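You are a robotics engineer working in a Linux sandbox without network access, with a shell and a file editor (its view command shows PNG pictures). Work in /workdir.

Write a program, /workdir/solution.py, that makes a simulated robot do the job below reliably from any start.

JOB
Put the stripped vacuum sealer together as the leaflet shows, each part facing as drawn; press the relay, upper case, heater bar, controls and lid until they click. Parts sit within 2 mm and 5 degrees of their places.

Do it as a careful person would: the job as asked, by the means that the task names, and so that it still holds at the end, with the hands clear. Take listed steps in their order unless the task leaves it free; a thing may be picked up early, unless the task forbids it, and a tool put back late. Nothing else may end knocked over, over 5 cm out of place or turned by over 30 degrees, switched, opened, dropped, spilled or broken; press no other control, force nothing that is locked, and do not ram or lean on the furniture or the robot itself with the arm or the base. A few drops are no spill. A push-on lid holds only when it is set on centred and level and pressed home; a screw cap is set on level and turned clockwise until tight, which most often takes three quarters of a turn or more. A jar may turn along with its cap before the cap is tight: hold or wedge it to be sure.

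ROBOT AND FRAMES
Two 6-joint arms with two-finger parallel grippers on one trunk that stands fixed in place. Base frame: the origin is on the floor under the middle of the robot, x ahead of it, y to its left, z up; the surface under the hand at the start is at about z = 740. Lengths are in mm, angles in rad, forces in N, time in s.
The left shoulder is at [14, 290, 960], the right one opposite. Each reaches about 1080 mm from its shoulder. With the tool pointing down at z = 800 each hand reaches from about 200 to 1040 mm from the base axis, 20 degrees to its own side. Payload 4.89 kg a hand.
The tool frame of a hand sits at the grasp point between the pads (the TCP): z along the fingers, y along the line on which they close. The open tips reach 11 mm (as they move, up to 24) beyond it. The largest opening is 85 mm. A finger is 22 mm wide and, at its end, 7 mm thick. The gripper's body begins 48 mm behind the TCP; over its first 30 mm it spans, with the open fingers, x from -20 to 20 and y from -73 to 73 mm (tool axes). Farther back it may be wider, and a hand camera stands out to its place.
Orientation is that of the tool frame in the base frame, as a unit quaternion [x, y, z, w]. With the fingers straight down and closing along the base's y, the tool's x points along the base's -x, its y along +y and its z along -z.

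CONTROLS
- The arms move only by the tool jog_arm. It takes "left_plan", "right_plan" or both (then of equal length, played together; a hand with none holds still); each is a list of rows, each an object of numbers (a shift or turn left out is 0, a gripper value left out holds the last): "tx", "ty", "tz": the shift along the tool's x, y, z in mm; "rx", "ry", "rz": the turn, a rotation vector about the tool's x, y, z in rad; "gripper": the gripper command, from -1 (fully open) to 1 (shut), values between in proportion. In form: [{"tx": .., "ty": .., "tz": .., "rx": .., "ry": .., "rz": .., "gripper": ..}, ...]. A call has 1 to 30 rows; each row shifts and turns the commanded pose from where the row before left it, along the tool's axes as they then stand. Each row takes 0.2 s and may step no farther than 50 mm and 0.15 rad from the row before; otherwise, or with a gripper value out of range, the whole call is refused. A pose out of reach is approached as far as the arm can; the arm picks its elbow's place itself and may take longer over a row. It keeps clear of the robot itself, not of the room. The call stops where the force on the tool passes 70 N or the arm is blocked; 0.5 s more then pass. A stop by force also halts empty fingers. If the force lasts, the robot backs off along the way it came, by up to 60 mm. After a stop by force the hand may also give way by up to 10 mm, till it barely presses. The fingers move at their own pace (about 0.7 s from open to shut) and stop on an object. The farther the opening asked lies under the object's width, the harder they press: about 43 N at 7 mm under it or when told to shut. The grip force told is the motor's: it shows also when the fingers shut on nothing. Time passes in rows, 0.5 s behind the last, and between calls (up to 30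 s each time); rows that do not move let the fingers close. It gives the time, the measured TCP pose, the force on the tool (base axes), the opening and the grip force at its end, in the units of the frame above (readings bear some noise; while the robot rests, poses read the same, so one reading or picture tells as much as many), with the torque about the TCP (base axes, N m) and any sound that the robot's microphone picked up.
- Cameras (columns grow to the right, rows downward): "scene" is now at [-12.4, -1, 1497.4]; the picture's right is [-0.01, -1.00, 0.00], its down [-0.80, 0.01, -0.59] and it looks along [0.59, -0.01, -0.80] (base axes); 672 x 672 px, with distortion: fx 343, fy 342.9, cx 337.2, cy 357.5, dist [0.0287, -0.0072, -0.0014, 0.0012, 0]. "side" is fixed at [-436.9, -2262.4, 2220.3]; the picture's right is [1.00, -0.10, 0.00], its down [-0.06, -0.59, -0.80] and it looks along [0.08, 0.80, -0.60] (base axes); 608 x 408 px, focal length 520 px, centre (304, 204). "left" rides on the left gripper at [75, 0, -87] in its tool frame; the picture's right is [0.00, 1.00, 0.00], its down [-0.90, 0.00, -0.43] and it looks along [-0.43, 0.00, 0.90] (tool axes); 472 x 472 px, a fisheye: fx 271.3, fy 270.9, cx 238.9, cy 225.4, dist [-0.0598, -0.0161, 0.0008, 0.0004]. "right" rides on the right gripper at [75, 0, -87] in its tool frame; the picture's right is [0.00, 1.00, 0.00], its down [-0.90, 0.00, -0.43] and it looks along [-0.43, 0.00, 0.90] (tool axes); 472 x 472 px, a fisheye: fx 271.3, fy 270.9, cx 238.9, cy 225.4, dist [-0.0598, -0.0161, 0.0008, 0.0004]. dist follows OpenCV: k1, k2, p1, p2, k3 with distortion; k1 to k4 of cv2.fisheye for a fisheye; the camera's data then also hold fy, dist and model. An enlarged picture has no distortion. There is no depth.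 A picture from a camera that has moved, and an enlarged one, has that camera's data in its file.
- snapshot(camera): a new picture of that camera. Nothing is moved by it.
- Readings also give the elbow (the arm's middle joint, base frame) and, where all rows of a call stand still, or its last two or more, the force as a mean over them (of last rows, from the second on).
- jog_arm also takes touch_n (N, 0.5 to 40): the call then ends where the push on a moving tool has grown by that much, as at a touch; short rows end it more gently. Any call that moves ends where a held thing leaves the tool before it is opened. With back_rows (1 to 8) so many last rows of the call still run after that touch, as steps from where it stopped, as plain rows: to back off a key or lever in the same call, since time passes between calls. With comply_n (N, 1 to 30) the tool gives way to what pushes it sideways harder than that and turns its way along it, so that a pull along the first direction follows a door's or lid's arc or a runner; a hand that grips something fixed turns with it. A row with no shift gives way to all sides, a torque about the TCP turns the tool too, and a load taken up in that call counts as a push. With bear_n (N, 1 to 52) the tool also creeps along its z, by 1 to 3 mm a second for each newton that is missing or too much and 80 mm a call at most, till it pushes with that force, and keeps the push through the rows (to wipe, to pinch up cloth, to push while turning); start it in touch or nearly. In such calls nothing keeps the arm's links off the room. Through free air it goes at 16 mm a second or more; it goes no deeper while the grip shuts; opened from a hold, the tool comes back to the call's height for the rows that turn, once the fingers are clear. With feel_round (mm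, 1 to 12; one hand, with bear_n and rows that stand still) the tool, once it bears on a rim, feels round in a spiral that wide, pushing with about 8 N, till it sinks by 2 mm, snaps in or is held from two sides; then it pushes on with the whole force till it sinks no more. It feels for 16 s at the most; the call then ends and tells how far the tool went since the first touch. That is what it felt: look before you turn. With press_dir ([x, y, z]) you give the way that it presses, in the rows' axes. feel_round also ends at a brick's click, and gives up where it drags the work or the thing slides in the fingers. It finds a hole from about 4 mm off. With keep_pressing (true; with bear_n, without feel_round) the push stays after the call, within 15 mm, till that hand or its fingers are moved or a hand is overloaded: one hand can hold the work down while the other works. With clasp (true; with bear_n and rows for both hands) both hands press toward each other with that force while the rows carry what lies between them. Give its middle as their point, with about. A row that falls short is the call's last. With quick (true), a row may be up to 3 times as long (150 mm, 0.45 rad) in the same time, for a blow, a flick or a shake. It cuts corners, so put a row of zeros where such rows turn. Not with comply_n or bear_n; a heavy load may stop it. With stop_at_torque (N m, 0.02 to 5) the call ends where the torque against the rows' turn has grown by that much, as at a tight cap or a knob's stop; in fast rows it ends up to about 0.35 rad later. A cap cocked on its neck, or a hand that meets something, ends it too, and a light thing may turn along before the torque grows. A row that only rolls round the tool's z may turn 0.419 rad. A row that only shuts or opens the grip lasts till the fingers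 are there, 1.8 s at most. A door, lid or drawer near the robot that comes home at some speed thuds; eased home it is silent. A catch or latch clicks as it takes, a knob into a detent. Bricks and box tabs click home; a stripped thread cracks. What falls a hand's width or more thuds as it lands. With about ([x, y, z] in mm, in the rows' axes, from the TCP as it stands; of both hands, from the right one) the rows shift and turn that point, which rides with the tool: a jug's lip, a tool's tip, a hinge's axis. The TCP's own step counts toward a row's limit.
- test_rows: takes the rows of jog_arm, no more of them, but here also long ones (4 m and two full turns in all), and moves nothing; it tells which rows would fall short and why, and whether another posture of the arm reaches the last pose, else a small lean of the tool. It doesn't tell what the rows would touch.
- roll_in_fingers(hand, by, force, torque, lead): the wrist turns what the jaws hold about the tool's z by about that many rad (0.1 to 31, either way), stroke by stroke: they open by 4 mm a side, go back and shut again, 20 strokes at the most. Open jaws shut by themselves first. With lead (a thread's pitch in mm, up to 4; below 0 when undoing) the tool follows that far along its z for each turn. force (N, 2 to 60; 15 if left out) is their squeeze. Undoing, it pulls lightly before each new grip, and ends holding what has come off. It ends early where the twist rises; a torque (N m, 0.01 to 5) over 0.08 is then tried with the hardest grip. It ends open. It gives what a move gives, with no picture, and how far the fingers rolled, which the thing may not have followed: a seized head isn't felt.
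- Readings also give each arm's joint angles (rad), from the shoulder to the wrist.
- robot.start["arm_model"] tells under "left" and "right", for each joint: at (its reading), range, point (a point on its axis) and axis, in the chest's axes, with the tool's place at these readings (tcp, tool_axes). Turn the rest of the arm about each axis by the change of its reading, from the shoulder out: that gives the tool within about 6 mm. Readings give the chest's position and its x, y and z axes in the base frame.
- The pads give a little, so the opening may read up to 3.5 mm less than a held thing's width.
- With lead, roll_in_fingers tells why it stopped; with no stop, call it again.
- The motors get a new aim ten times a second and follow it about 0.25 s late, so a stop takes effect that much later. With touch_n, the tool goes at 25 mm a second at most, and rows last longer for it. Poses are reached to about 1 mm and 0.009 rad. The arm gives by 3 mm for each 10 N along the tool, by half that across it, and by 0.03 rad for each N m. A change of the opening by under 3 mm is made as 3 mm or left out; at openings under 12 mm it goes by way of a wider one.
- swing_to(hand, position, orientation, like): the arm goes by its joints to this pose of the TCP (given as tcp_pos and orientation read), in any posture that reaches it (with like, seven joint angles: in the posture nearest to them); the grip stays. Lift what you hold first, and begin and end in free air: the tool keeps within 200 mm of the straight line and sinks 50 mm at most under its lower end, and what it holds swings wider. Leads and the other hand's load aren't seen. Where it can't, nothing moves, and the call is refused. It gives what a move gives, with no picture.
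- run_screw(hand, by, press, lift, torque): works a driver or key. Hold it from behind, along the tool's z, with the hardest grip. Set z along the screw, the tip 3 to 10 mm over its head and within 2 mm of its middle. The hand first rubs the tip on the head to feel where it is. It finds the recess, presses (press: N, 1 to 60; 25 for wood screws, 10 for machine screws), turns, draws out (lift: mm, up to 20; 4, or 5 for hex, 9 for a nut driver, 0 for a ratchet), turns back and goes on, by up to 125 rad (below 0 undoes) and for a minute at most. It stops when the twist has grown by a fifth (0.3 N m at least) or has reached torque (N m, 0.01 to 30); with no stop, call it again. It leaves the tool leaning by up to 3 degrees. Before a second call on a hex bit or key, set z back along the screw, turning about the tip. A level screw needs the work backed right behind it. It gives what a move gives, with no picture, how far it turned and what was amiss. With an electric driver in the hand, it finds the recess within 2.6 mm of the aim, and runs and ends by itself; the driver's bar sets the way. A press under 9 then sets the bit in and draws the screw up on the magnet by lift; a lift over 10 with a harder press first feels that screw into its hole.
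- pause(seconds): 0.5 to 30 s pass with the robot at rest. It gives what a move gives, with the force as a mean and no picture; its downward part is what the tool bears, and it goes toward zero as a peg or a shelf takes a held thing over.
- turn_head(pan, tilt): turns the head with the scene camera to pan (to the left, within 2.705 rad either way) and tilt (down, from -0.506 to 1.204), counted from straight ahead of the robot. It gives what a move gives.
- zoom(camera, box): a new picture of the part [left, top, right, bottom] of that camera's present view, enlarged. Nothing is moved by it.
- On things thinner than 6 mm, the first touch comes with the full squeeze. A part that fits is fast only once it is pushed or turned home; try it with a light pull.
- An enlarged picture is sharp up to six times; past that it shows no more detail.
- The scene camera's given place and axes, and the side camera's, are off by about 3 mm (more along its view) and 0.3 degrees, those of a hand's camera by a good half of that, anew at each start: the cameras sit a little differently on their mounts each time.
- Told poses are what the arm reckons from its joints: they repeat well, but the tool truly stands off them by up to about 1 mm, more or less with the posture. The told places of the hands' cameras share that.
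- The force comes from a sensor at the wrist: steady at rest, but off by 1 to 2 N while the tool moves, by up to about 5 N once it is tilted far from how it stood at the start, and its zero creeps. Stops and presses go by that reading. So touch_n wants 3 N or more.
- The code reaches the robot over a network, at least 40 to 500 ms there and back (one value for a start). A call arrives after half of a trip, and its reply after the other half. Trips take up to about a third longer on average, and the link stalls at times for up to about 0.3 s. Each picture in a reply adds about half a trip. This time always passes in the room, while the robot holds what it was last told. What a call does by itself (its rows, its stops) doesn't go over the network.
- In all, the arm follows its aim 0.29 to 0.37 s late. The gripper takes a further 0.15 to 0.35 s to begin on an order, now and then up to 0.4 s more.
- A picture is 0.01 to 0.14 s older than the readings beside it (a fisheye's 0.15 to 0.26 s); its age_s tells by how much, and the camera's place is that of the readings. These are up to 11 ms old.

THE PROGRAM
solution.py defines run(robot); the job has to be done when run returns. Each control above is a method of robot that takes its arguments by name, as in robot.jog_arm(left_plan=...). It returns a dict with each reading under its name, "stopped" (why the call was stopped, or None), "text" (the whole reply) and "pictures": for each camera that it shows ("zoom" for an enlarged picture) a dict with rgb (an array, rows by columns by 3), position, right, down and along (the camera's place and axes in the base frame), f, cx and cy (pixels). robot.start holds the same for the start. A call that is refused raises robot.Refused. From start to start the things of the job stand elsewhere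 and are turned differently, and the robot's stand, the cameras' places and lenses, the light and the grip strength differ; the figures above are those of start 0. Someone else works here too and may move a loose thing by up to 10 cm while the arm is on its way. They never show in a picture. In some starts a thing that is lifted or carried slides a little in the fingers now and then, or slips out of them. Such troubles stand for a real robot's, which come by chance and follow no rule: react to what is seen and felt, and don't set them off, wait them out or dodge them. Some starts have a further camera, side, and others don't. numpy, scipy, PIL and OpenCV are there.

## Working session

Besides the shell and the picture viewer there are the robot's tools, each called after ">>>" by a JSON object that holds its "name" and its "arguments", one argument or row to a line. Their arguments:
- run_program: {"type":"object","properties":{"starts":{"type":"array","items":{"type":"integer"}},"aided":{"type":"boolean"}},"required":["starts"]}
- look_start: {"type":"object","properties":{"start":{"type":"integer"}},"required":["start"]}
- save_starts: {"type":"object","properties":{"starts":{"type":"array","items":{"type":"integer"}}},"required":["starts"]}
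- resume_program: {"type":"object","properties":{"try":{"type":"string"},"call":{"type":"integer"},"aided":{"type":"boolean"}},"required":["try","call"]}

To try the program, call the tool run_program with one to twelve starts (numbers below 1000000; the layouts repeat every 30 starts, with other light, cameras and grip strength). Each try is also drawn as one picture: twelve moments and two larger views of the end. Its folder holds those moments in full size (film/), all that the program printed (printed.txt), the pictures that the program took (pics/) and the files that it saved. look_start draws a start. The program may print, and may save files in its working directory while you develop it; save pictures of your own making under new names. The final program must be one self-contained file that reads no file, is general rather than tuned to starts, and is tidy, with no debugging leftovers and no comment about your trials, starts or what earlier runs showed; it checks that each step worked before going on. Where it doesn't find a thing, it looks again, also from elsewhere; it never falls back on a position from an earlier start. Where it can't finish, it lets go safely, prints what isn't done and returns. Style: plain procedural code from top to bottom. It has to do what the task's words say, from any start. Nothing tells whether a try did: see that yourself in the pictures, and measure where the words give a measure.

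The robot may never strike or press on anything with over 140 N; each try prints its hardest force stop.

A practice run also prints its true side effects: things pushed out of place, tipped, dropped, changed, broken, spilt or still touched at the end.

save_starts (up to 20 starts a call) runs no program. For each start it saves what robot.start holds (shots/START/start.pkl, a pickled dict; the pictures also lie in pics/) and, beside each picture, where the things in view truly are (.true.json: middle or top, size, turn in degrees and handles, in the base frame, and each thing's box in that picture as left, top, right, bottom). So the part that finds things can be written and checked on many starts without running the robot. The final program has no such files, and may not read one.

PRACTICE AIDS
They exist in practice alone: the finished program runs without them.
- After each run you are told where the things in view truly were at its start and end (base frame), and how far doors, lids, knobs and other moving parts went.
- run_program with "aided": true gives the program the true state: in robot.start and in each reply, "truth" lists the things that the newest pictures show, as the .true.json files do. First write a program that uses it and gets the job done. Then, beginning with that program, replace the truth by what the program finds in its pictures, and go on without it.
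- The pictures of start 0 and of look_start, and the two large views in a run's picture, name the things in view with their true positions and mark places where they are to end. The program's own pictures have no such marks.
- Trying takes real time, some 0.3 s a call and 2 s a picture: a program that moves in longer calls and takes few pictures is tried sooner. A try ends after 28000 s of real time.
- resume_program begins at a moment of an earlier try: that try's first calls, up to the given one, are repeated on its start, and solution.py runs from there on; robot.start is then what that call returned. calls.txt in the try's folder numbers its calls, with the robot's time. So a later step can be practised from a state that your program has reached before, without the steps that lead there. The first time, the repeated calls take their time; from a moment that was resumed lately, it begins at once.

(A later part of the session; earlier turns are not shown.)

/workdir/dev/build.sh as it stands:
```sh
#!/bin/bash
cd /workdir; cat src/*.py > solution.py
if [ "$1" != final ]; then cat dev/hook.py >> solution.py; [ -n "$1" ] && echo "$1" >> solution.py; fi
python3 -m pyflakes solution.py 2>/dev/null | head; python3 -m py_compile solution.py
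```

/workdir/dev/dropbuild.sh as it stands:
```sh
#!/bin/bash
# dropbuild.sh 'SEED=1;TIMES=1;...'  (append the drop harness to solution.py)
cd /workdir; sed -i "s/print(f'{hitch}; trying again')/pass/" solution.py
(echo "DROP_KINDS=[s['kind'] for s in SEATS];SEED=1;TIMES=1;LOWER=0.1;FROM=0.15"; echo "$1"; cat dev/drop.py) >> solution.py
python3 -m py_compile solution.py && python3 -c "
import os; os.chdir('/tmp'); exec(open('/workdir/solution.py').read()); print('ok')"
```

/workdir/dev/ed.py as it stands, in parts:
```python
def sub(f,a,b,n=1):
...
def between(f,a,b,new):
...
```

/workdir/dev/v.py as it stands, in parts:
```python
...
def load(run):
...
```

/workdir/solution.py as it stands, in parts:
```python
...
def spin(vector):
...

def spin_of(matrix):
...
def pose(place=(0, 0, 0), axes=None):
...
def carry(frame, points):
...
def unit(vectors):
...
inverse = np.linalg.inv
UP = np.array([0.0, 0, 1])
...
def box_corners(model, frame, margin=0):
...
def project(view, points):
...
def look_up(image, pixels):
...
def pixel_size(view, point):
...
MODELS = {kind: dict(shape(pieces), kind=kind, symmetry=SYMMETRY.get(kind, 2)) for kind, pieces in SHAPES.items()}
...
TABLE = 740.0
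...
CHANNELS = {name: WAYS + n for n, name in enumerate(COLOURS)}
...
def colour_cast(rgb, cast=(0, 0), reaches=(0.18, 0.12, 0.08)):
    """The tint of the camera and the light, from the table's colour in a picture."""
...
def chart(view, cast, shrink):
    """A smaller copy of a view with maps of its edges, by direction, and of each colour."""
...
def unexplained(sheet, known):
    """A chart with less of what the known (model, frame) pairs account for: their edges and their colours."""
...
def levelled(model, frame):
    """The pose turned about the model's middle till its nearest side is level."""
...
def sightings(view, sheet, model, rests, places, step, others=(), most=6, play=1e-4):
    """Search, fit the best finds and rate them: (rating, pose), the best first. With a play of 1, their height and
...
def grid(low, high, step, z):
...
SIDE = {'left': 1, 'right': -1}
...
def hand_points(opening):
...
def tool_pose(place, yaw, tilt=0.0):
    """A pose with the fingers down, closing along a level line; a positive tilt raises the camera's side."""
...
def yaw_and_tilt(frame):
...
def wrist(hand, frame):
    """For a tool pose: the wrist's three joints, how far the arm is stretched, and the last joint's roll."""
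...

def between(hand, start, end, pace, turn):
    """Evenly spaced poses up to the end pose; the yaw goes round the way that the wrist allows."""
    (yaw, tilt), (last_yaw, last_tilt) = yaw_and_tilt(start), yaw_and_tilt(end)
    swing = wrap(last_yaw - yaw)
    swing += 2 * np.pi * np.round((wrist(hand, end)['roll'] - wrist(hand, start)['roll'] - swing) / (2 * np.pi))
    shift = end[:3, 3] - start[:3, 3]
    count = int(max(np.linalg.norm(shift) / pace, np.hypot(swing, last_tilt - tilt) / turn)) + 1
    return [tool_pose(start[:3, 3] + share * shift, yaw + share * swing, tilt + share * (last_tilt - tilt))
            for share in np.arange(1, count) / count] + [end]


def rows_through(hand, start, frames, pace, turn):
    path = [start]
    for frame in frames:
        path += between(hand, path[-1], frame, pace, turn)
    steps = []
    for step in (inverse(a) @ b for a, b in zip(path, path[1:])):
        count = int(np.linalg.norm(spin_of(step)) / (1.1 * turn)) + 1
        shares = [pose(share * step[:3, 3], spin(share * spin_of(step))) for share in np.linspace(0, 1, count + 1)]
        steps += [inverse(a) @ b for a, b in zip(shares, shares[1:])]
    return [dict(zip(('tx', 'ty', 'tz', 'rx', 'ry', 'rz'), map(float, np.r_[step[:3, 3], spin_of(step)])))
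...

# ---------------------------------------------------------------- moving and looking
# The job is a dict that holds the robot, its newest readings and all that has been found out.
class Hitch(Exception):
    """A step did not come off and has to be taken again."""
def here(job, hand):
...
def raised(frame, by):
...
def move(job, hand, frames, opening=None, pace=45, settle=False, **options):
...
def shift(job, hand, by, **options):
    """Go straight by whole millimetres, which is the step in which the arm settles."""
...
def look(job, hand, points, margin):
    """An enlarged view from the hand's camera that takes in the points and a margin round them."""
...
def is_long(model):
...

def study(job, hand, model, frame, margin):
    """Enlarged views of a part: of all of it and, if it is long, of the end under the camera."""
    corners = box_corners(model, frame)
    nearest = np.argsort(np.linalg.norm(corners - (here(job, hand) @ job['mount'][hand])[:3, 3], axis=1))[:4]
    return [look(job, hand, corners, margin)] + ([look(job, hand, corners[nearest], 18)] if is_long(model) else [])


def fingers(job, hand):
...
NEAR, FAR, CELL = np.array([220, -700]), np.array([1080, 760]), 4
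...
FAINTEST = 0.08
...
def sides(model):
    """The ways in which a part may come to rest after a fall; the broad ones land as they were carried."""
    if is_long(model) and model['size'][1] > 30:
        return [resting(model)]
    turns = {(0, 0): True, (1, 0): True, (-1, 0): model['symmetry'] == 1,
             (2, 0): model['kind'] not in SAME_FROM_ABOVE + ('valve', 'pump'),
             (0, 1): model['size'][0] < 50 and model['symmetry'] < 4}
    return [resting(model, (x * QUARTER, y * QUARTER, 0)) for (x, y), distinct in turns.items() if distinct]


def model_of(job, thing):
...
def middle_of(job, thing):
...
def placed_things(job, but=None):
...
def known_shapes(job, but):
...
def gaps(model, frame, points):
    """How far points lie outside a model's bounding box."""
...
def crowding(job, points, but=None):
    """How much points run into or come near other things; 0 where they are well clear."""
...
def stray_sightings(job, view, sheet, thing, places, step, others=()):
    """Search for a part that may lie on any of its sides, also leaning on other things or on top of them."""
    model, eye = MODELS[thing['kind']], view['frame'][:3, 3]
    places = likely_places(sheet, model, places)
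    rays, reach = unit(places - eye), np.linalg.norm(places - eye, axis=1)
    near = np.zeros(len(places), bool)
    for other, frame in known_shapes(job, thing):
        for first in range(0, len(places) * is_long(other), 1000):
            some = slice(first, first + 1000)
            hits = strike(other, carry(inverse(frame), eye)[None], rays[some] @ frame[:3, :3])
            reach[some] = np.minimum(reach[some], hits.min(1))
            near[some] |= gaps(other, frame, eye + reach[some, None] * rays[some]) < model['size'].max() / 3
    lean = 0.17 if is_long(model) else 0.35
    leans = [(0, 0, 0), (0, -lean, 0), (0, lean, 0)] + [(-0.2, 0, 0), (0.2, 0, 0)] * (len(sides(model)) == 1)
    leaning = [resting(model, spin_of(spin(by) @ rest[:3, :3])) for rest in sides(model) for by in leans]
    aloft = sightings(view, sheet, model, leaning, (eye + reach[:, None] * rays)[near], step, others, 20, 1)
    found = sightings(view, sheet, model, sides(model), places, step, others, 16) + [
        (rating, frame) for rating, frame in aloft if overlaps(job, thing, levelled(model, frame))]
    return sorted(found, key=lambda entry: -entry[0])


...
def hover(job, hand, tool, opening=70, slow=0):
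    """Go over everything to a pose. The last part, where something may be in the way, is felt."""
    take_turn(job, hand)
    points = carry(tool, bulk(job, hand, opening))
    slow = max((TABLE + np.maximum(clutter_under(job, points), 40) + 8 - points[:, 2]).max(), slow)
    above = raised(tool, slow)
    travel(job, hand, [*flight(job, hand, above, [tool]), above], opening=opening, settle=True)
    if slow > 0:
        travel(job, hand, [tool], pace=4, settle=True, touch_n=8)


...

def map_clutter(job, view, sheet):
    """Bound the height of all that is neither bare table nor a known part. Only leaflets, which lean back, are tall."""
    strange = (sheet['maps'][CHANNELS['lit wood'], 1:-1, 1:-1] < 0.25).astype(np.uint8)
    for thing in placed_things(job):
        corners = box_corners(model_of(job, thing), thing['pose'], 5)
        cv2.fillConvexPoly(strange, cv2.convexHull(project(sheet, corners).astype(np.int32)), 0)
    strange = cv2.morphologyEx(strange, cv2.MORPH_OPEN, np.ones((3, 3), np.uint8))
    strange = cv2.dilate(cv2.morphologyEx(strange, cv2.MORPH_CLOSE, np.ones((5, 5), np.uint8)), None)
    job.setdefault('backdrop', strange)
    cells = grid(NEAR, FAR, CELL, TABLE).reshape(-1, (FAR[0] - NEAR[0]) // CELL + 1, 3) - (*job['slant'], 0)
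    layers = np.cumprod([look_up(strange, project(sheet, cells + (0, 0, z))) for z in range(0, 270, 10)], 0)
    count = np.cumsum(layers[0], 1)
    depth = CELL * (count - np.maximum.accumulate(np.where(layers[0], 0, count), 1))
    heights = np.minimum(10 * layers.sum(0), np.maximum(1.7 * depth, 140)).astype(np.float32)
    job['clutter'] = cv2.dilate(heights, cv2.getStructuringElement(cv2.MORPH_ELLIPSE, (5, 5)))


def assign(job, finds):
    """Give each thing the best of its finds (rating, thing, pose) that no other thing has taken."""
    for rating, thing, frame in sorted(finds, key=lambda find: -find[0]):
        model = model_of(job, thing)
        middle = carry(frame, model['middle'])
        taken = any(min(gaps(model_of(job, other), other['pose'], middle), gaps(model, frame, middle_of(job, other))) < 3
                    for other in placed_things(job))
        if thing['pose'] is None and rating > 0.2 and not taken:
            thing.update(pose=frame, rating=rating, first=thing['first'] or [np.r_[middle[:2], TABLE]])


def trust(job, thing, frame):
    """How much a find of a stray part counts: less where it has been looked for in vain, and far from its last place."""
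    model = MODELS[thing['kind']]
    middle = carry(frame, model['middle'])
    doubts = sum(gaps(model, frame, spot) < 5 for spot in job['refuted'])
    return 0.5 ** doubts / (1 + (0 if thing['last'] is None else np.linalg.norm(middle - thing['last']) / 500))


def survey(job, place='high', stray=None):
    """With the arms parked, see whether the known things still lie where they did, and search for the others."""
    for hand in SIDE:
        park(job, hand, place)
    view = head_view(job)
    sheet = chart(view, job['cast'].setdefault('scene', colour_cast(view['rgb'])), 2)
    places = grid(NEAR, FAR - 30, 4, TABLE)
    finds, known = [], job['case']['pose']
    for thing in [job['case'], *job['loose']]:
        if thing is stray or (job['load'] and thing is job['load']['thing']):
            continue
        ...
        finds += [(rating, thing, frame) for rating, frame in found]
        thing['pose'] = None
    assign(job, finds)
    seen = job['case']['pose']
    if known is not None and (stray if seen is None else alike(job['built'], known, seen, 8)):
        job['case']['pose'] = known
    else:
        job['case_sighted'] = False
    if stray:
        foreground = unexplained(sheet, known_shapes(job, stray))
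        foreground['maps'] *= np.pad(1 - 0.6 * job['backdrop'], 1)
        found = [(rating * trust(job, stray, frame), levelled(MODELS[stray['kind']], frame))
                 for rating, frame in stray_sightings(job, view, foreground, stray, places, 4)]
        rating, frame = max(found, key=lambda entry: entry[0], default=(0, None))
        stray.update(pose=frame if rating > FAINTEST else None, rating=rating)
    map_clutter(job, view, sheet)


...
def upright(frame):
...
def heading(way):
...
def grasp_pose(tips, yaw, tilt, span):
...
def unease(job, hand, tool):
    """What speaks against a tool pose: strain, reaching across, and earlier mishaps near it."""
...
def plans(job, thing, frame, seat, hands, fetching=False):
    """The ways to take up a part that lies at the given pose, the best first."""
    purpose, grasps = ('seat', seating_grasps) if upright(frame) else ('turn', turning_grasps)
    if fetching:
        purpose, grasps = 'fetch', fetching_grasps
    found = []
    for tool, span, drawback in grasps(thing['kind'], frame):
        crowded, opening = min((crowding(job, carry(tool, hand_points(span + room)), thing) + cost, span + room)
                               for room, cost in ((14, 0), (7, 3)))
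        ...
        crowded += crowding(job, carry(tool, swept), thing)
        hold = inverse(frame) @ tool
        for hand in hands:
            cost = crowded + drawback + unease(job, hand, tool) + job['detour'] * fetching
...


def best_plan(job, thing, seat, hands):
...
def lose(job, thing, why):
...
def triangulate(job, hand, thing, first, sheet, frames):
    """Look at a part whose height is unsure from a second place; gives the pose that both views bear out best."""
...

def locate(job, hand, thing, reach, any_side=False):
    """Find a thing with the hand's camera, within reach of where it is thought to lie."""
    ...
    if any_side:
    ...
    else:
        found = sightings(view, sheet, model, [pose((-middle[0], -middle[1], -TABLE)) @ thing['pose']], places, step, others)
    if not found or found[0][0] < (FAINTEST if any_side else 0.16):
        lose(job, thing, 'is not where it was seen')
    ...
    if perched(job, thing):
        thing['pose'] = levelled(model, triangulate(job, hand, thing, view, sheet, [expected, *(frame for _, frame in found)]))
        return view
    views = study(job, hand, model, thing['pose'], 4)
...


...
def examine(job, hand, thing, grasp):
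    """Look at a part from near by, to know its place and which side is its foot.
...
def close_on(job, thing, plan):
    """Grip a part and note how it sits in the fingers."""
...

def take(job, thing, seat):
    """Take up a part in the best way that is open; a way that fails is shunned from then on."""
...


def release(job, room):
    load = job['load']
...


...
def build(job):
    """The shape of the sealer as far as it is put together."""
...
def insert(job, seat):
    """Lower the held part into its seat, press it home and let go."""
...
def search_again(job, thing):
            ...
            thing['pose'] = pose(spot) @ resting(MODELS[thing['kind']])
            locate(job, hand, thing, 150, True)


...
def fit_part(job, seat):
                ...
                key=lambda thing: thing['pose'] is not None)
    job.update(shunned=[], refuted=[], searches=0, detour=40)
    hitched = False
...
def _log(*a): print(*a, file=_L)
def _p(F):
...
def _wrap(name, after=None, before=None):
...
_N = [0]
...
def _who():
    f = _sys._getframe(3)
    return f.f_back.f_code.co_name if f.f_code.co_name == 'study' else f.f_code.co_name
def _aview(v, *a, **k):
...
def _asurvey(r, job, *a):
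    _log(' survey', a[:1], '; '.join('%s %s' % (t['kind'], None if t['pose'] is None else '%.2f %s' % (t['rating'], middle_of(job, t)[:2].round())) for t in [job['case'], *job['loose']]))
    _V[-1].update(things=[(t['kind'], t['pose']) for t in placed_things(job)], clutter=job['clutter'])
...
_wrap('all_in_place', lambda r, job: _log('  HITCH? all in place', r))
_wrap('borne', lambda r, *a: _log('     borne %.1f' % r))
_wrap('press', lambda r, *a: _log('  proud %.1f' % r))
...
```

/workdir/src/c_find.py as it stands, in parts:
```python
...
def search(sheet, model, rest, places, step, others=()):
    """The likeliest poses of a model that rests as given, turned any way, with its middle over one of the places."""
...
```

View /workdir/pics/m3.png

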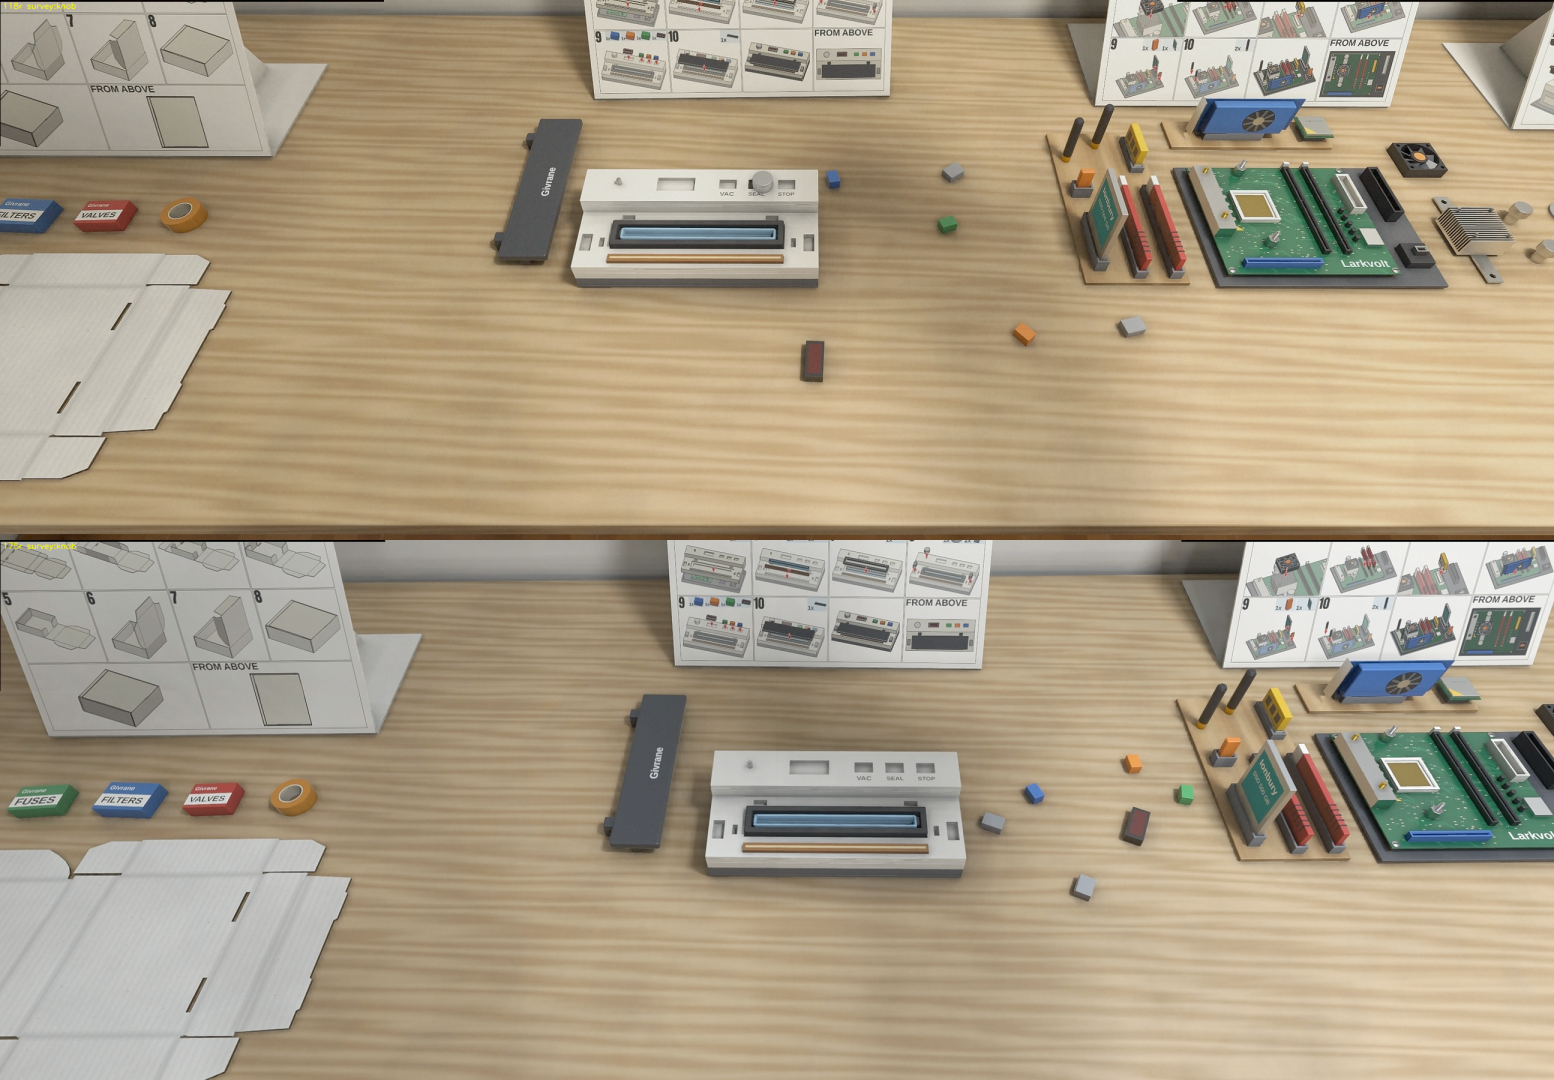

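```bash
cd /workdir; python3 - <<'EOF'
import glob,re,collections
S=collections.defaultdict(list)
for d in sorted(glob.glob('runs/02[0-4]*')):
    try: L=open(d+'/log.txt').read().split('\n')
    except: continue
    best=None;kind=None;mode=None;s=None
    for l in L:
        m=re.search(r"sightings v\d+ \['([\d.]+)'",l)
        if m: s=float(m[1]);best=None
        m=re.search(r'best v\d+ (locate|ranked) (.*) m([\d.]+) ',l)
        if m: mode=m[1];kind=m[2];best=max(best or 0,float(m[3]))
        if l.startswith('  held') and kind and best: S[kind,mode].append((best,s));kind=None
for k,v in sorted(S.items()):
    print(k,len(v),'merit',sorted(x for x,_ in v)[:4],'rating',sorted(x for _,x in v)[:4])
EOF
cat dev/ed.py; cat dev/p1.py
```

```text
('blue key', 'locate') 5 merit [0.91, 0.93, 0.94, 0.94] rating [0.53, 0.78, 0.82, 0.84]
('board', 'locate') 18 merit [0.72, 0.74, 0.76, 0.76] rating [0.33, 0.38, 0.4, 0.41]
('catch', 'locate') 23 merit [0.46, 0.5, 0.5, 0.51] rating [0.36, 0.39, 0.42, 0.47]
('display', 'locate') 6 merit [0.62, 0.68, 0.72, 0.79] rating [0.2, 0.29, 0.33, 0.35]
('filter', 'locate') 20 merit [0.75, 0.77, 0.86, 0.89] rating [0.2, 0.2, 0.68, 0.68]
('gasket', 'locate') 10 merit [0.69, 0.73, 0.74, 0.75] rating [0.34, 0.54, 0.54, 0.56]
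('gasket', 'ranked') 1 merit [0.8] rating [0.58]
('green key', 'locate') 5 merit [0.88, 0.88, 0.89, 0.91] rating [0.79, 0.83, 0.84, 0.85]
('heater', 'locate') 17 merit [0.36, 0.39, 0.46, 0.62] rating [0.22, 0.24, 0.31, 0.34]
('heater', 'ranked') 1 merit [0.9] rating [0.52]
('knob', 'locate') 7 merit [0.47, 0.56, 0.6, 0.65] rating [0.52, 0.55, 0.6, 0.66]
('lid', 'locate') 5 merit [0.78, 0.8, 0.8, 0.8] rating [0.58, 0.59, 0.61, 0.61]
('orange key', 'locate') 7 merit [0.69, 0.8, 0.83, 0.87] rating [0.62, 0.71, 0.74, 0.74]
('pipe', 'locate') 23 merit [0.74, 0.76, 0.76, 0.78] rating [0.65, 0.67, 0.69, 0.7]
('pump', 'locate') 25 merit [0.51, 0.55, 0.6, 0.65] rating [0.35, 0.38, 0.4, 0.41]
('relay', 'locate') 36 merit [0.73, 0.8, 0.81, 0.81] rating [0.7, 0.75, 0.78, 0.78]
('transformer', 'locate') 18 merit [0.53, 0.54, 0.55, 0.56] rating [0.33, 0.36, 0.37, 0.37]
('tray', 'locate') 15 merit [0.73, 0.73, 0.76, 0.77] rating [0.49, 0.51, 0.61, 0.61]
('tray', 'ranked') 2 merit [0.86, 0.88] rating [0.6, 0.6]
('upper case', 'locate') 16 merit [0.72, 0.73, 0.75, 0.75] rating [0.41, 0.43, 0.51, 0.51]
('upper case', 'ranked') 2 merit [0.7, 0.81] rating [0.53, 0.63]
('valve', 'locate') 21 merit [0.5, 0.53, 0.56, 0.85] rating [0.51, 0.56, 0.65, 0.67]
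def sub(f,a,b,n=1):
    f='/workdir/'+f;s=open(f).read()
    assert s.count(a)==n,(f,a,s.count(a))
    open(f,'w').write(s.replace(a,b))
def between(f,a,b,new):
    f='/workdir/'+f;s=open(f).read();i=s.index(a);j=s.index(b,i) if b else len(s)
    open(f,'w').write(s[:i]+new+s[j:])
A,B,C,D,T,F,G,H='src/a_geom.py','src/b_parts.py','src/c_find.py','src/d_hand.py','src/e_table.py','src/f_pick.py','src/g_seat.py','dev/hook.py'
from v import *
def job_at(run,call):
    S=load(run)['states'];j=pickle.loads(S[call]);j['done']=SEATS[:len(j['done'])];build(j);j['shunned']=[];return j
if __name__=='__main__':
  for run,hand,P,yaw,tilt in (('014_start0','right',(736,-427,812),51,-33),('014_start1','right',(687,-319,764),19.6,53.3),('014_start2','right',(478,-354,823),14.5,44.8),('014_start3','right',(478,-354,823),14.5,44.8)):
    j=job_at(run,18);Tl=tool_pose(P,np.radians(yaw),np.radians(tilt))
    print(run,'crowd %.0f strain %.0f'%(crowding(j,carry(Tl,hand_points(38))),strain(j,hand,Tl)))
    o=[]
    for seat,th in zip(SEATS,list(j['loose'])):
        p=best_plan(j,th,seat,SIDE);o.append('%s %s%s%.0f'%(th['kind'],p['hand'][0],p['purpose'][0],p['cost']))
        j['loose']=j['loose'][1:]
    print('  ',', '.join(o))
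```

```bash
cd /workdir/dev; cat > /tmp/e1.py <<'EOF'
from ed import *
# --- poses that roll
between(D,'def between(hand','# ---------------------------------------------------------------- moving and looking','''def between(hand, start, end, pace, turn):
    """Evenly spaced poses up to the end pose; the yaw goes round the way that the wrist allows."""
    first, last = (np.r_[frame[:3, 3], yaw_and_tilt(frame), spin_of(inverse(tool_pose(0, *yaw_and_tilt(frame))) @ frame)]
                   for frame in (start, end))
    change = last - first
    change[3] += 2 * np.pi * np.round((wrist(hand, end)['roll'] - wrist(hand, start)['roll'] - change[3]) / (2 * np.pi))
    count = int(max(np.linalg.norm(change[:3]) / pace, (np.hypot(*change[3:5]) + np.linalg.norm(change[5:])) / turn)) + 1
    return [tool_pose(step[:3], *step[3:5]) @ pose(axes=spin(step[5:]))
            for step in np.linspace(first, first + change, count + 1)[1:]]


def rows_through(hand, start, frames, pace, turn):
    path = [start]
    for frame in frames:
        path += between(hand, path[-1], frame, pace, turn)
    return [dict(zip(('tx', 'ty', 'tz', 'rx', 'ry', 'rz'), map(float, np.r_[step[:3, 3], spin_of(step)])))
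            for step in (inverse(a) @ b for a, b in zip(path, path[1:]))]


''')
sub(D,'''def study(job''','''def is_broad(model):
    return is_long(model) and model['size'][1] > 30


def study(job''')
sub(T,"if is_long(model) and model['size'][1] > 30:","if is_broad(model):")
sub(T,"* (len(sides(model)) == 1)","* is_broad(model)")
sub(T,"above = raised(tool, slow)","above = pose(slow * unit(UP - tool[2, 1] * tool[:3, 1])) @ tool")
# --- backdrop and belief
between(T,'def map_clutter','    cells = grid(NEAR','''def foreign(job, sheet):
    """The pixels of the head's view that show neither bare table nor a known part."""
    strange = (sheet['maps'][CHANNELS['lit wood'], 1:-1, 1:-1] < 0.25).astype(np.uint8)
    for thing in placed_things(job):
        corners = box_corners(model_of(job, thing), thing['pose'], 5)
        cv2.fillConvexPoly(strange, cv2.convexHull(project(sheet, corners).astype(np.int32)), 0)
    strange = cv2.morphologyEx(strange, cv2.MORPH_OPEN, np.ones((3, 3), np.uint8))
    return cv2.dilate(cv2.morphologyEx(strange, cv2.MORPH_CLOSE, np.ones((5, 5), np.uint8)), None)


def map_backdrop(job, sheet):
    """Note the foreign things in the head's view that were there before, with those of their parts that show only now."""
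    strange = foreign(job, sheet)
    before = job.setdefault('backdrop', dict(mask=strange))['mask']
    labels = cv2.connectedComponents(strange)[1]
    share = np.bincount(labels.ravel(), before.ravel()) / np.bincount(labels.ravel())
    job['backdrop'] = dict(mask=before | (strange & (share > 0.5)[labels]), **{k: sheet[k] for k in ('frame', 'f', 'centre')})


def map_clutter(job, sheet):
    """Bound the height of the foreign things. Only leaflets, which lean back, are tall."""
    strange = foreign(job, sheet)
''')
between(T,'def trust(job','def survey','''def trust(job, thing, frame):
    """How much a find of a lost part counts: less on the backdrop, where it was sought in vain, and far from its last place."""
    model = MODELS[thing['kind']]
    middle = carry(frame, model['middle'])
    doubts = sum(gaps(model, frame, spot) < 5 for spot in job['refuted'])
    doubts += 1.5 * look_up(job['backdrop']['mask'], project(job['backdrop'], middle))
    return 0.5 ** doubts / (1 + (0 if thing['last'] is None else np.linalg.norm(middle - thing['last']) / 500))


def believe(job, thing, found):
    """Take the best find of a lost part; the longer the search has gone on, the fainter it may be."""
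    rating, frame = max(((rating * trust(job, thing, frame), frame) for rating, frame in found),
                        key=lambda entry: entry[0], default=(0, None))
    good = rating > max(0.3 * 0.8 ** job['searches'], FAINTEST)
    thing['pose'] = levelled(MODELS[thing['kind']], frame) if good else None


''')
between(T,'    if stray:\n        foreground',None,'''    map_backdrop(job, sheet)
    if stray:
        foreground = unexplained(sheet, known_shapes(job, stray))
        foreground['maps'] *= np.pad(1 - 0.5 * job['backdrop']['mask'], 1)
        believe(job, stray, stray_sightings(job, view, foreground, stray, places, 4))
    map_clutter(job, sheet)
''')
sub(T,"thing.update(pose=frame, rating=rating, first","thing.update(pose=frame, first")
sub(H,"'%.2f %s' % (t['rating'], middle_of(job, t)[:2].round())","'%s' % middle_of(job, t)[:2].round()")
between(F,'def locate(job','    if not found or found[0][0] < (FAINTEST','''def glance(job, hand, thing, reach, any_side):
    """Search for a thing with the hand's camera, within reach of where it is thought to lie.
    Gives the view, its chart, what else is in it and the finds."""
    model, middle = model_of(job, thing), middle_of(job, thing)
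    others = [fingers(job, hand)] + ([] if thing is job['case'] else [(job['built'], job['case']['pose'])])
    view = look(job, hand, box_corners(model, thing['pose']), reach + 6)
    step = np.clip(model['size'][:2].min() / 8, 1.6, 2.6 if any_side and model['size'][1] < 50 else 4)
    cast = colour_cast(view['rgb'], job['cast'][hand], (0.12, 0.08))
    sheet = chart(view, cast, step / 1.6 / pixel_size(view, middle))
    places = grid(middle - reach, middle + reach, step, TABLE)
    if any_side:
        sheet = unexplained(sheet, known_shapes(job, thing))
        return view, sheet, others, stray_sightings(job, view, sheet, thing, places, step, others)
    rest = pose((-middle[0], -middle[1], -TABLE)) @ thing['pose']
    return view, sheet, others, sightings(view, sheet, model, [rest], places, step, others)


def locate(job, hand, thing, reach, any_side=False):
    """Find a thing's exact pose with the hand's camera."""
    model, middle, expected = model_of(job, thing), middle_of(job, thing), thing['pose']
    view, sheet, others, found = glance(job, hand, thing, reach, any_side)
''')
sub(F,'''        thing['pose'] = levelled(model, triangulate(job, hand, thing, view, sheet, [expected, *(frame for _, frame in found)]))
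''','''        frame = triangulate(job, hand, thing, view, sheet, [expected, *(frame for _, frame in found)])
        thing['pose'] = frame if is_broad(model) else levelled(model, frame)
''')
sub(G,"            locate(job, hand, thing, 150, True)\n","            believe(job, thing, glance(job, hand, thing, 150, True)[-1])\n")
sub(F,'''    purpose, grasps = ('seat', seating_grasps) if upright(frame) else ('turn', turning_grasps)
''','''    level = levelled(MODELS[thing['kind']], frame)
    purpose, grasps = ('seat', seating_grasps) if upright(level) else ('turn', turning_grasps)
''')
sub(F,'''grasps(thing['kind'], frame):
        crowded''','''grasps(thing['kind'], level):
        hold = inverse(level) @ tool
        tool = frame @ hold
        crowded''')
sub(F,'''        hold = inverse(frame) @ tool
        for hand in hands''','''        for hand in hands''')
# --- drag
between(F,'def take(job','def release(job','''def drag(job, thing, seat):
    """Set the shut fingertips on a part that the fingers do not get round, and slide it to where there is more room."""
    model, frame = MODELS[thing['kind']], thing['pose']
    turns = heading(frame[:3, 0]) + np.arange(8) * np.pi / 4
    by = min((16 * np.array([np.cos(turn), np.sin(turn), 0]) for turn in turns), key=lambda by: crowding(
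        job, carry(pose(by + 4 * UP) @ frame, model['points'][::4]), thing) + sum(
        plan['cost'] for plan in plans(job, thing, pose(by) @ frame, seat, SIDE, True)[:1]))
    top = np.r_[middle_of(job, thing)[:2], box_corners(model, frame)[:, 2].max()]
    hand, tool = min(((hand, grasp_pose(top, turn, 0, 0)) for hand in SIDE for turn in turns), key=lambda option: crowding(
        job, carry(option[1], hand_points(0)), thing) + unease(job, *option))
    hover(job, hand, raised(tool, 10), 0, 30)
    move(job, hand, [raised(tool, -15)], pace=1, touch_n=4)
    shift(job, hand, by, pace=1, touch_n=10)
    thing.update(pose=pose((here(job, hand) - tool)[:3, 3] * (1, 1, 0)) @ frame, strayed=True)
    shift(job, hand, 45 * UP)


def take(job, thing, seat):
    """Take up a part in the best way that is open; a way that fails is shunned from then on.
    After two vain grips the part is dragged aside, and after two more it is sought anew."""
    plan = best_plan(job, thing, seat, SIDE)
    hand, tool = plan['hand'], thing['pose'] @ plan['hold']
    try:
        if not thing.pop('known', False):
            examine(job, hand, thing, tool)
            plan = best_plan(job, thing, seat, [hand])
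            tool = thing['pose'] @ plan['hold']
        job['grips'] += 1
        if job['grips'] % 6 == 0:
            lose(job, thing, 'could not be taken up')
        if job['grips'] % 6 == 3:
            drag(job, thing, seat)
            raise Hitch(f'the {thing["kind"]} needed more room')
        close_on(job, thing, plan)
    except Hitch:
        job['shunned'].append((hand, tool))
        raise
    job.update(searches=0, grips=0)
    return plan


''')
sub(G,"job.update(shunned=[], refuted=[], searches=0, detour=40)","job.update(shunned=[], refuted=[], searches=0, grips=0, detour=40)")
sub(H,"_wrap('borne'","_wrap('drag', lambda r, job, thing, *a: _log('  dragged', _p(thing['pose'])))\n_wrap('believe', lambda r, job, thing, *a: _log('  believe', _p(thing['pose'])))\n_wrap('borne'")
sub(H,"return f.f_back.f_code.co_name if f.f_code.co_name == 'study' else f.f_code.co_name","return f.f_back.f_code.co_name if f.f_code.co_name in ('study', 'glance') else f.f_code.co_name")
EOF
python3 -c "import sys;sys.path.insert(0,'.');exec(open('/tmp/e1.py').read())"; cd ..; cat > dev/res.py <<'EOF'
# usage: res.py RUN CALL  -> appends to solution.py a begin() that resumes from the saved job state
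import sys,glob,pickle,base64,zlib,subprocess,numpy as np
run,call=sys.argv[1],int(sys.argv[2])
S=pickle.load(open(glob.glob(f'/workdir/runs/{run}*')[0]+'/log.pkl','rb'))['states']
st=pickle.loads(S[call])
for k,l in st['lens'].items(): st['lens'][k]=dict(l,rgb=l['rgb'].shape)
if not isinstance(st['backdrop'],dict): st['backdrop']=dict(mask=st['backdrop'])
b=base64.b64encode(zlib.compress(pickle.dumps(st))).decode()
extra=f'''
import base64 as _b64, zlib as _zl
def begin(job):
    job.update(_pk.loads(_zl.decompress(_b64.b64decode("{b}"))))
    for l in job['lens'].values(): l['rgb'] = np.zeros(l['rgb'], np.uint8)
    _N[0] = {call}
    build(job)
'''
open('/workdir/solution.py','a').write(extra)
print(sorted(S))
EOF
bash dev/build.sh; python3 - <<'EOF'
import sys;sys.path.insert(0,'/workdir/dev')
from lib import *
rng=np.random.default_rng(0);mx=0;me=0
for i in range(2000):
    a,b=[tool_pose((rng.uniform(300,800),rng.uniform(-400,400),900),rng.uniform(-3.2,3.2),rng.uniform(-1,1))@pose(axes=spin(rng.normal(size=3)*.2*(i%2))) for _ in range(2)]
    R=rows_through('left',a,[b],45,.13);F=a
    for r in R:
        F=F@pose((r['tx'],r['ty'],r['tz']),spin((r['rx'],r['ry'],r['rz'])));mx=max(mx,np.linalg.norm((r['rx'],r['ry'],r['rz'])))
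    me=max(me,np.abs(F-b).max())
print(mx,me)
EOF
```

```text
0.12999532041129572 2.3305801732931286e-12
```

```bash
cd /workdir; sed -n '222,226p' runs/024_start0/calls.txt | cut -c1-150; cat > dev/res.py <<'EOF'
# usage: res.py RUN:CALL ...  -> appends to solution.py a begin() that resumes from the saved job state (chosen by the robot's time)
import sys,glob,pickle,base64,zlib,re
out={}
for a in sys.argv[1:]:
    run,call=a.split(':');call=int(call);d=glob.glob(f'/workdir/runs/{run}*')[0]
    st=pickle.loads(pickle.load(open(d+'/log.pkl','rb'))['states'][call])
    for k,l in st['lens'].items(): st['lens'][k]=dict(l,rgb=l['rgb'].shape)
    if not isinstance(st['backdrop'],dict): st['backdrop']=dict(mask=st['backdrop'])
    t=[float(m[2]) for m in re.finditer(r'#(\d+) t(\d+) ',open(d+'/log.txt').read()) if int(m[1])<=call][-1]
    out[t]=(call,base64.b64encode(zlib.compress(pickle.dumps(st))).decode())
open('/workdir/solution.py','a').write(f'''
import base64 as _b64, zlib as _zl
_STATES = {out!r}
def begin(job):
    _N[0], b = _STATES[min(_STATES, key=lambda t: abs(t - job['read']['t']))]
    job.update(_pk.loads(_zl.decompress(_b64.b64decode(b))))
    for l in job['lens'].values(): l['rgb'] = np.zeros(l['rgb'], np.uint8)
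    build(job)
''')
print(list(out))
EOF
bash dev/build.sh; bash dev/dropbuild.sh 'SEED=2;DROP_KINDS=[s["kind"] for s in SEATS[7:]]'; python3 dev/res.py 024_start0:224 024_start8:375 024_start2:496 024_start4:736; python3 -m py_compile solution.py
```

```text
222 437.7 s jog_arm
223 441.9 s jog_arm
224 443.0 s jog_arm
225 443.3 s test_rows
226 447.7 s jog_arm
ok
[443.0, 770.0, 1080.0, 1642.0]
```

>>> {"name": "resume_program", "arguments": {
  "try": "024_start0",
  "call": 224,
  "aided": true
}}

```text
start 0: the program ran to its end; ended at 498 s after 33 calls; force stops 0; side effects: none; picture: runs/025_start0/film.png
truly, at the start (base frame, mm): lower case middle [542.0, -50.0, 754.0], turned -173.0 degrees; transformer middle [463.0, -365.0, 759.0], turned -179.0 degrees; small pump middle [618.0, -453.0, 757.0], turned -41.0 degrees; air valve middle [508.0, -288.0, 757.0], turned -26.0 degrees; air filter middle [579.0, -276.0, 750.0], turned 5.0 degrees; air pipe middle [823.0, -459.0, 748.0], turned 33.0 degrees; control board middle [760.0, -324.0, 748.0], turned -89.0 degrees; drip tray middle [644.0, 440.0, 747.0], turned 27.0 degrees; oblong gasket middle [779.0, 247.0, 746.0], turned 173.0 degrees; relay middle [700.0, -324.0, 747.0], turned 82.0 degrees; upper case middle [796.0, -44.0, 766.0], turned -89.0 degrees; heater bar middle [632.0, 316.0, 746.0], turned -6.0 degrees; lid catch middle [665.0, -286.0, 746.0], turned 93.0 degrees; lid catch middle [745.0, -414.0, 746.0], turned 51.0 degrees; green key top middle [894.0, -340.0, 747.0], turned 78.0 degrees; orange key top middle [886.0, -403.0, 747.0], turned 154.0 degrees
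truly, at the end (base frame, mm): lower case middle [542.0, -50.0, 754.0], turned -173.0 degrees; transformer middle [639.0, -78.0, 765.0], turned -173.0 degrees; small pump middle [547.0, -89.0, 763.0], turned -173.0 degrees; air valve middle [457.0, -100.0, 763.0], turned 7.0 degrees; air filter middle [440.0, -37.0, 756.0], turned 7.0 degrees; air pipe middle [488.0, -97.0, 781.0], turned 7.0 degrees; control board middle [591.0, -18.0, 759.0], turned 7.0 degrees; drip tray middle [644.0, 440.0, 747.0], turned 27.0 degrees; oblong gasket middle [779.0, 247.0, 746.0], turned 173.0 degrees; relay middle [491.0, -31.0, 756.0], turned 7.0 degrees; upper case middle [723.0, -22.0, 787.0], turned -111.0 degrees; heater bar middle [632.0, 316.0, 746.0], turned -6.0 degrees; lid catch middle [665.0, -286.0, 746.0], turned 93.0 degrees; lid catch middle [745.0, -414.0, 746.0], turned 51.0 degrees; green key top middle [894.0, -340.0, 747.0], turned 78.0 degrees; orange key top middle [886.0, -403.0, 747.0], turned 154.0 degrees
^^^^^^^^^^^^^^^^^^^^^
  File "solution.py", line 1926, in g
    r = f(*a, **k)
  File "solution.py", line 1022, in stray_sightings
    leans = [(0, 0, 0), (0, -lean, 0), (0, lean, 0)] + [(-0.2, 0, 0), (0.2, 0, 0)] * is_broad(model)
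                                                       ~~~~~~~~~~~~~~~~~~~~~~~~~~~~^~~~~~~~~~~~~~~~~
TypeError: can't multiply sequence by non-int of type 'numpy.bool'
```

>>> {"name": "resume_program", "arguments": {
  "try": "024_start8",
  "call": 375,
  "aided": true
}}

```text
start 8: the program ran to its end; ended at 811 s after 32 calls; force stops 0; side effects: none; picture: runs/026_start8/film.png
truly, at the start (base frame, mm): lower case middle [512.0, 51.0, 754.0], turned 31.0 degrees; transformer middle [630.0, -194.0, 759.0], turned 19.0 degrees; small pump middle [741.0, -320.0, 757.0], turned 16.0 degrees; air valve middle [736.0, -152.0, 757.0], turned -128.0 degrees; air filter middle [540.0, -113.0, 750.0], turned -178.0 degrees; air pipe middle [730.0, -221.0, 748.0], turned 95.0 degrees; control board middle [609.0, -300.0, 748.0], turned 180.0 degrees; drip tray middle [717.0, 391.0, 747.0], turned -3.0 degrees; oblong gasket middle [720.0, 504.0, 746.0], turned -177.0 degrees; relay middle [817.0, -351.0, 747.0], turned -28.0 degrees; upper case middle [793.0, 35.0, 766.0], turned -90.0 degrees; heater bar middle [759.0, 436.0, 746.0], turned -4.0 degrees; lid catch middle [905.0, -216.0, 746.0], turned 18.0 degrees; lid catch middle [966.0, -227.0, 746.0], turned -177.0 degrees; green key top middle [775.0, -166.0, 747.0], turned 113.0 degrees; orange key top middle [923.0, -289.0, 747.0], turned -6.0 degrees
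truly, at the end (base frame, mm): lower case middle [511.0, 50.0, 754.0], turned 31.0 degrees; transformer middle [410.0, 36.0, 765.0], turned 32.0 degrees; small pump middle [490.0, 84.0, 763.0], turned 31.0 degrees; air valve middle [567.0, 131.0, 763.0], turned -148.0 degrees; air filter middle [609.0, 81.0, 756.0], turned -173.0 degrees; air pipe middle [541.0, 115.0, 781.0], turned 32.0 degrees; control board middle [479.0, 2.0, 759.0], turned -149.0 degrees; drip tray middle [538.0, 63.0, 789.0], turned 29.0 degrees; oblong gasket middle [720.0, 504.0, 746.0], turned -177.0 degrees; relay middle [565.0, 54.0, 756.0], turned 31.0 degrees; upper case middle [511.0, 50.0, 786.0], turned 31.0 degrees; heater bar middle [759.0, 436.0, 746.0], turned -4.0 degrees; lid catch middle [905.0, -216.0, 746.0], turned 18.0 degrees; lid catch middle [966.0, -227.0, 746.0], turned -177.0 degrees; green key top middle [775.0, -166.0, 747.0], turned 113.0 degrees; orange key top middle [923.0, -289.0, 747.0], turned -6.0 degrees
^^^^^^^^^^^^^^^^^^^^^
  File "solution.py", line 1926, in g
    r = f(*a, **k)
  File "solution.py", line 1022, in stray_sightings
    leans = [(0, 0, 0), (0, -lean, 0), (0, lean, 0)] + [(-0.2, 0, 0), (0.2, 0, 0)] * is_broad(model)
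                                                       ~~~~~~~~~~~~~~~~~~~~~~~~~~~~^~~~~~~~~~~~~~~~~
TypeError: can't multiply sequence by non-int of type 'numpy.bool'
```

>>> {"name": "resume_program", "arguments": {
  "try": "024_start2",
  "call": 496,
  "aided": true
}}

```text
start 2: the program ran to its end; ended at 1117 s after 27 calls; force stops 0; side effects: none; picture: runs/027_start2/film.png
truly, at the start (base frame, mm): lower case middle [578.0, 135.0, 754.0], turned -90.0 degrees; transformer middle [505.0, -67.0, 759.0], turned -108.0 degrees; small pump middle [806.0, -247.0, 757.0], turned 164.0 degrees; air valve middle [591.0, -266.0, 757.0], turned -100.0 degrees; air filter middle [816.0, -172.0, 750.0], turned 21.0 degrees; air pipe middle [754.0, -65.0, 748.0], turned -67.0 degrees; control board middle [466.0, -135.0, 748.0], turned 4.0 degrees; drip tray middle [510.0, 572.0, 747.0], turned 46.0 degrees; oblong gasket middle [466.0, 448.0, 746.0], turned 169.0 degrees; relay middle [653.0, -221.0, 747.0], turned -178.0 degrees; upper case middle [739.0, 151.0, 766.0], turned -89.0 degrees; heater bar middle [751.0, 517.0, 746.0], turned -13.0 degrees; lid catch middle [693.0, -184.0, 746.0], turned -144.0 degrees; lid catch middle [457.0, -359.0, 746.0], turned -166.0 degrees; green key top middle [604.0, -166.0, 747.0], turned 109.0 degrees; orange key top middle [446.0, -235.0, 747.0], turned 41.0 degrees
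truly, at the end (base frame, mm): lower case middle [578.0, 134.0, 754.0], turned -90.0 degrees; transformer middle [618.0, 228.0, 765.0], turned -89.0 degrees; small pump middle [619.0, 134.0, 763.0], turned -90.0 degrees; air valve middle [619.0, 44.0, 763.0], turned -90.0 degrees; air filter middle [553.0, 35.0, 756.0], turned 10.0 degrees; air pipe middle [619.0, 74.0, 781.0], turned -91.0 degrees; control board middle [553.0, 186.0, 759.0], turned -90.0 degrees; drip tray middle [557.0, 134.0, 781.0], turned 90.0 degrees; oblong gasket middle [558.0, 135.0, 784.0], turned 90.0 degrees; relay middle [553.0, 86.0, 756.0], turned 90.0 degrees; upper case middle [578.0, 134.0, 786.0], turned -90.0 degrees; heater bar middle [523.0, 134.0, 780.0], turned -90.0 degrees; lid catch middle [693.0, -184.0, 746.0], turned -144.0 degrees; lid catch middle [457.0, -359.0, 746.0], turned -166.0 degrees; green key top middle [604.0, -166.0, 747.0], turned 109.0 degrees; orange key top middle [446.0, -235.0, 747.0], turned 41.0 degrees
^^^^^^^^^^^^^^^^^^^^^
  File "solution.py", line 1926, in g
    r = f(*a, **k)
  File "solution.py", line 1022, in stray_sightings
    leans = [(0, 0, 0), (0, -lean, 0), (0, lean, 0)] + [(-0.2, 0, 0), (0.2, 0, 0)] * is_broad(model)
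                                                       ~~~~~~~~~~~~~~~~~~~~~~~~~~~~^~~~~~~~~~~~~~~~~
TypeError: can't multiply sequence by non-int of type 'numpy.bool'
```

>>> {"name": "resume_program", "arguments": {
  "try": "024_start4",
  "call": 736,
  "aided": true
}}

```text
start 4: the program ran to its end; ended at 1683 s after 29 calls; force stops 0; side effects: none; picture: runs/028_start4/film.png
truly, at the start (base frame, mm): lower case middle [519.0, -16.0, 754.0], turned -91.0 degrees; transformer middle [399.0, -158.0, 759.0], turned 114.0 degrees; small pump middle [620.0, -322.0, 757.0], turned -23.0 degrees; air valve middle [338.0, -229.0, 757.0], turned -135.0 degrees; air filter middle [751.0, -340.0, 750.0], turned -89.0 degrees; air pipe middle [625.0, -235.0, 748.0], turned -66.0 degrees; control board middle [859.0, -340.0, 748.0], turned -18.0 degrees; drip tray middle [612.0, 338.0, 747.0], turned 0.0 degrees; oblong gasket middle [596.0, 291.0, 746.0], turned 3.0 degrees; relay middle [511.0, -256.0, 747.0], turned -151.0 degrees; upper case middle [692.0, 2.0, 766.0], turned -91.0 degrees; heater bar middle [506.0, 435.0, 746.0], turned -18.0 degrees; lid catch middle [433.0, -287.0, 746.0], turned 64.0 degrees; lid catch middle [520.0, -199.0, 746.0], turned -24.0 degrees; green key top middle [558.0, -434.0, 747.0], turned -14.0 degrees; orange key top middle [606.0, -384.0, 747.0], turned -177.0 degrees
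truly, at the end (base frame, mm): lower case middle [518.0, -16.0, 754.0], turned -91.0 degrees; transformer middle [560.0, 77.0, 765.0], turned 89.0 degrees; small pump middle [558.0, -17.0, 763.0], turned -91.0 degrees; air valve middle [556.0, -107.0, 763.0], turned -91.0 degrees; air filter middle [490.0, -116.0, 756.0], turned -88.0 degrees; air pipe middle [556.0, -77.0, 781.0], turned -91.0 degrees; control board middle [494.0, 36.0, 759.0], turned 89.0 degrees; drip tray middle [497.0, -15.0, 781.0], turned 89.0 degrees; oblong gasket middle [497.0, -16.0, 784.0], turned -91.0 degrees; relay middle [492.0, -64.0, 756.0], turned -91.0 degrees; upper case middle [518.0, -16.0, 786.0], turned -91.0 degrees; heater bar middle [463.0, -15.0, 780.0], turned -91.0 degrees; lid catch middle [433.0, -287.0, 746.0], turned 64.0 degrees; lid catch middle [520.0, -199.0, 746.0], turned -24.0 degrees; green key top middle [558.0, -434.0, 747.0], turned -14.0 degrees; orange key top middle [606.0, -384.0, 747.0], turned -177.0 degrees
^^^^^^^^^^^^^^^^^^^^^
  File "solution.py", line 1926, in g
    r = f(*a, **k)
  File "solution.py", line 1022, in stray_sightings
    leans = [(0, 0, 0), (0, -lean, 0), (0, lean, 0)] + [(-0.2, 0, 0), (0.2, 0, 0)] * is_broad(model)
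                                                       ~~~~~~~~~~~~~~~~~~~~~~~~~~~~^~~~~~~~~~~~~~~~~
TypeError: can't multiply sequence by non-int of type 'numpy.bool'
```

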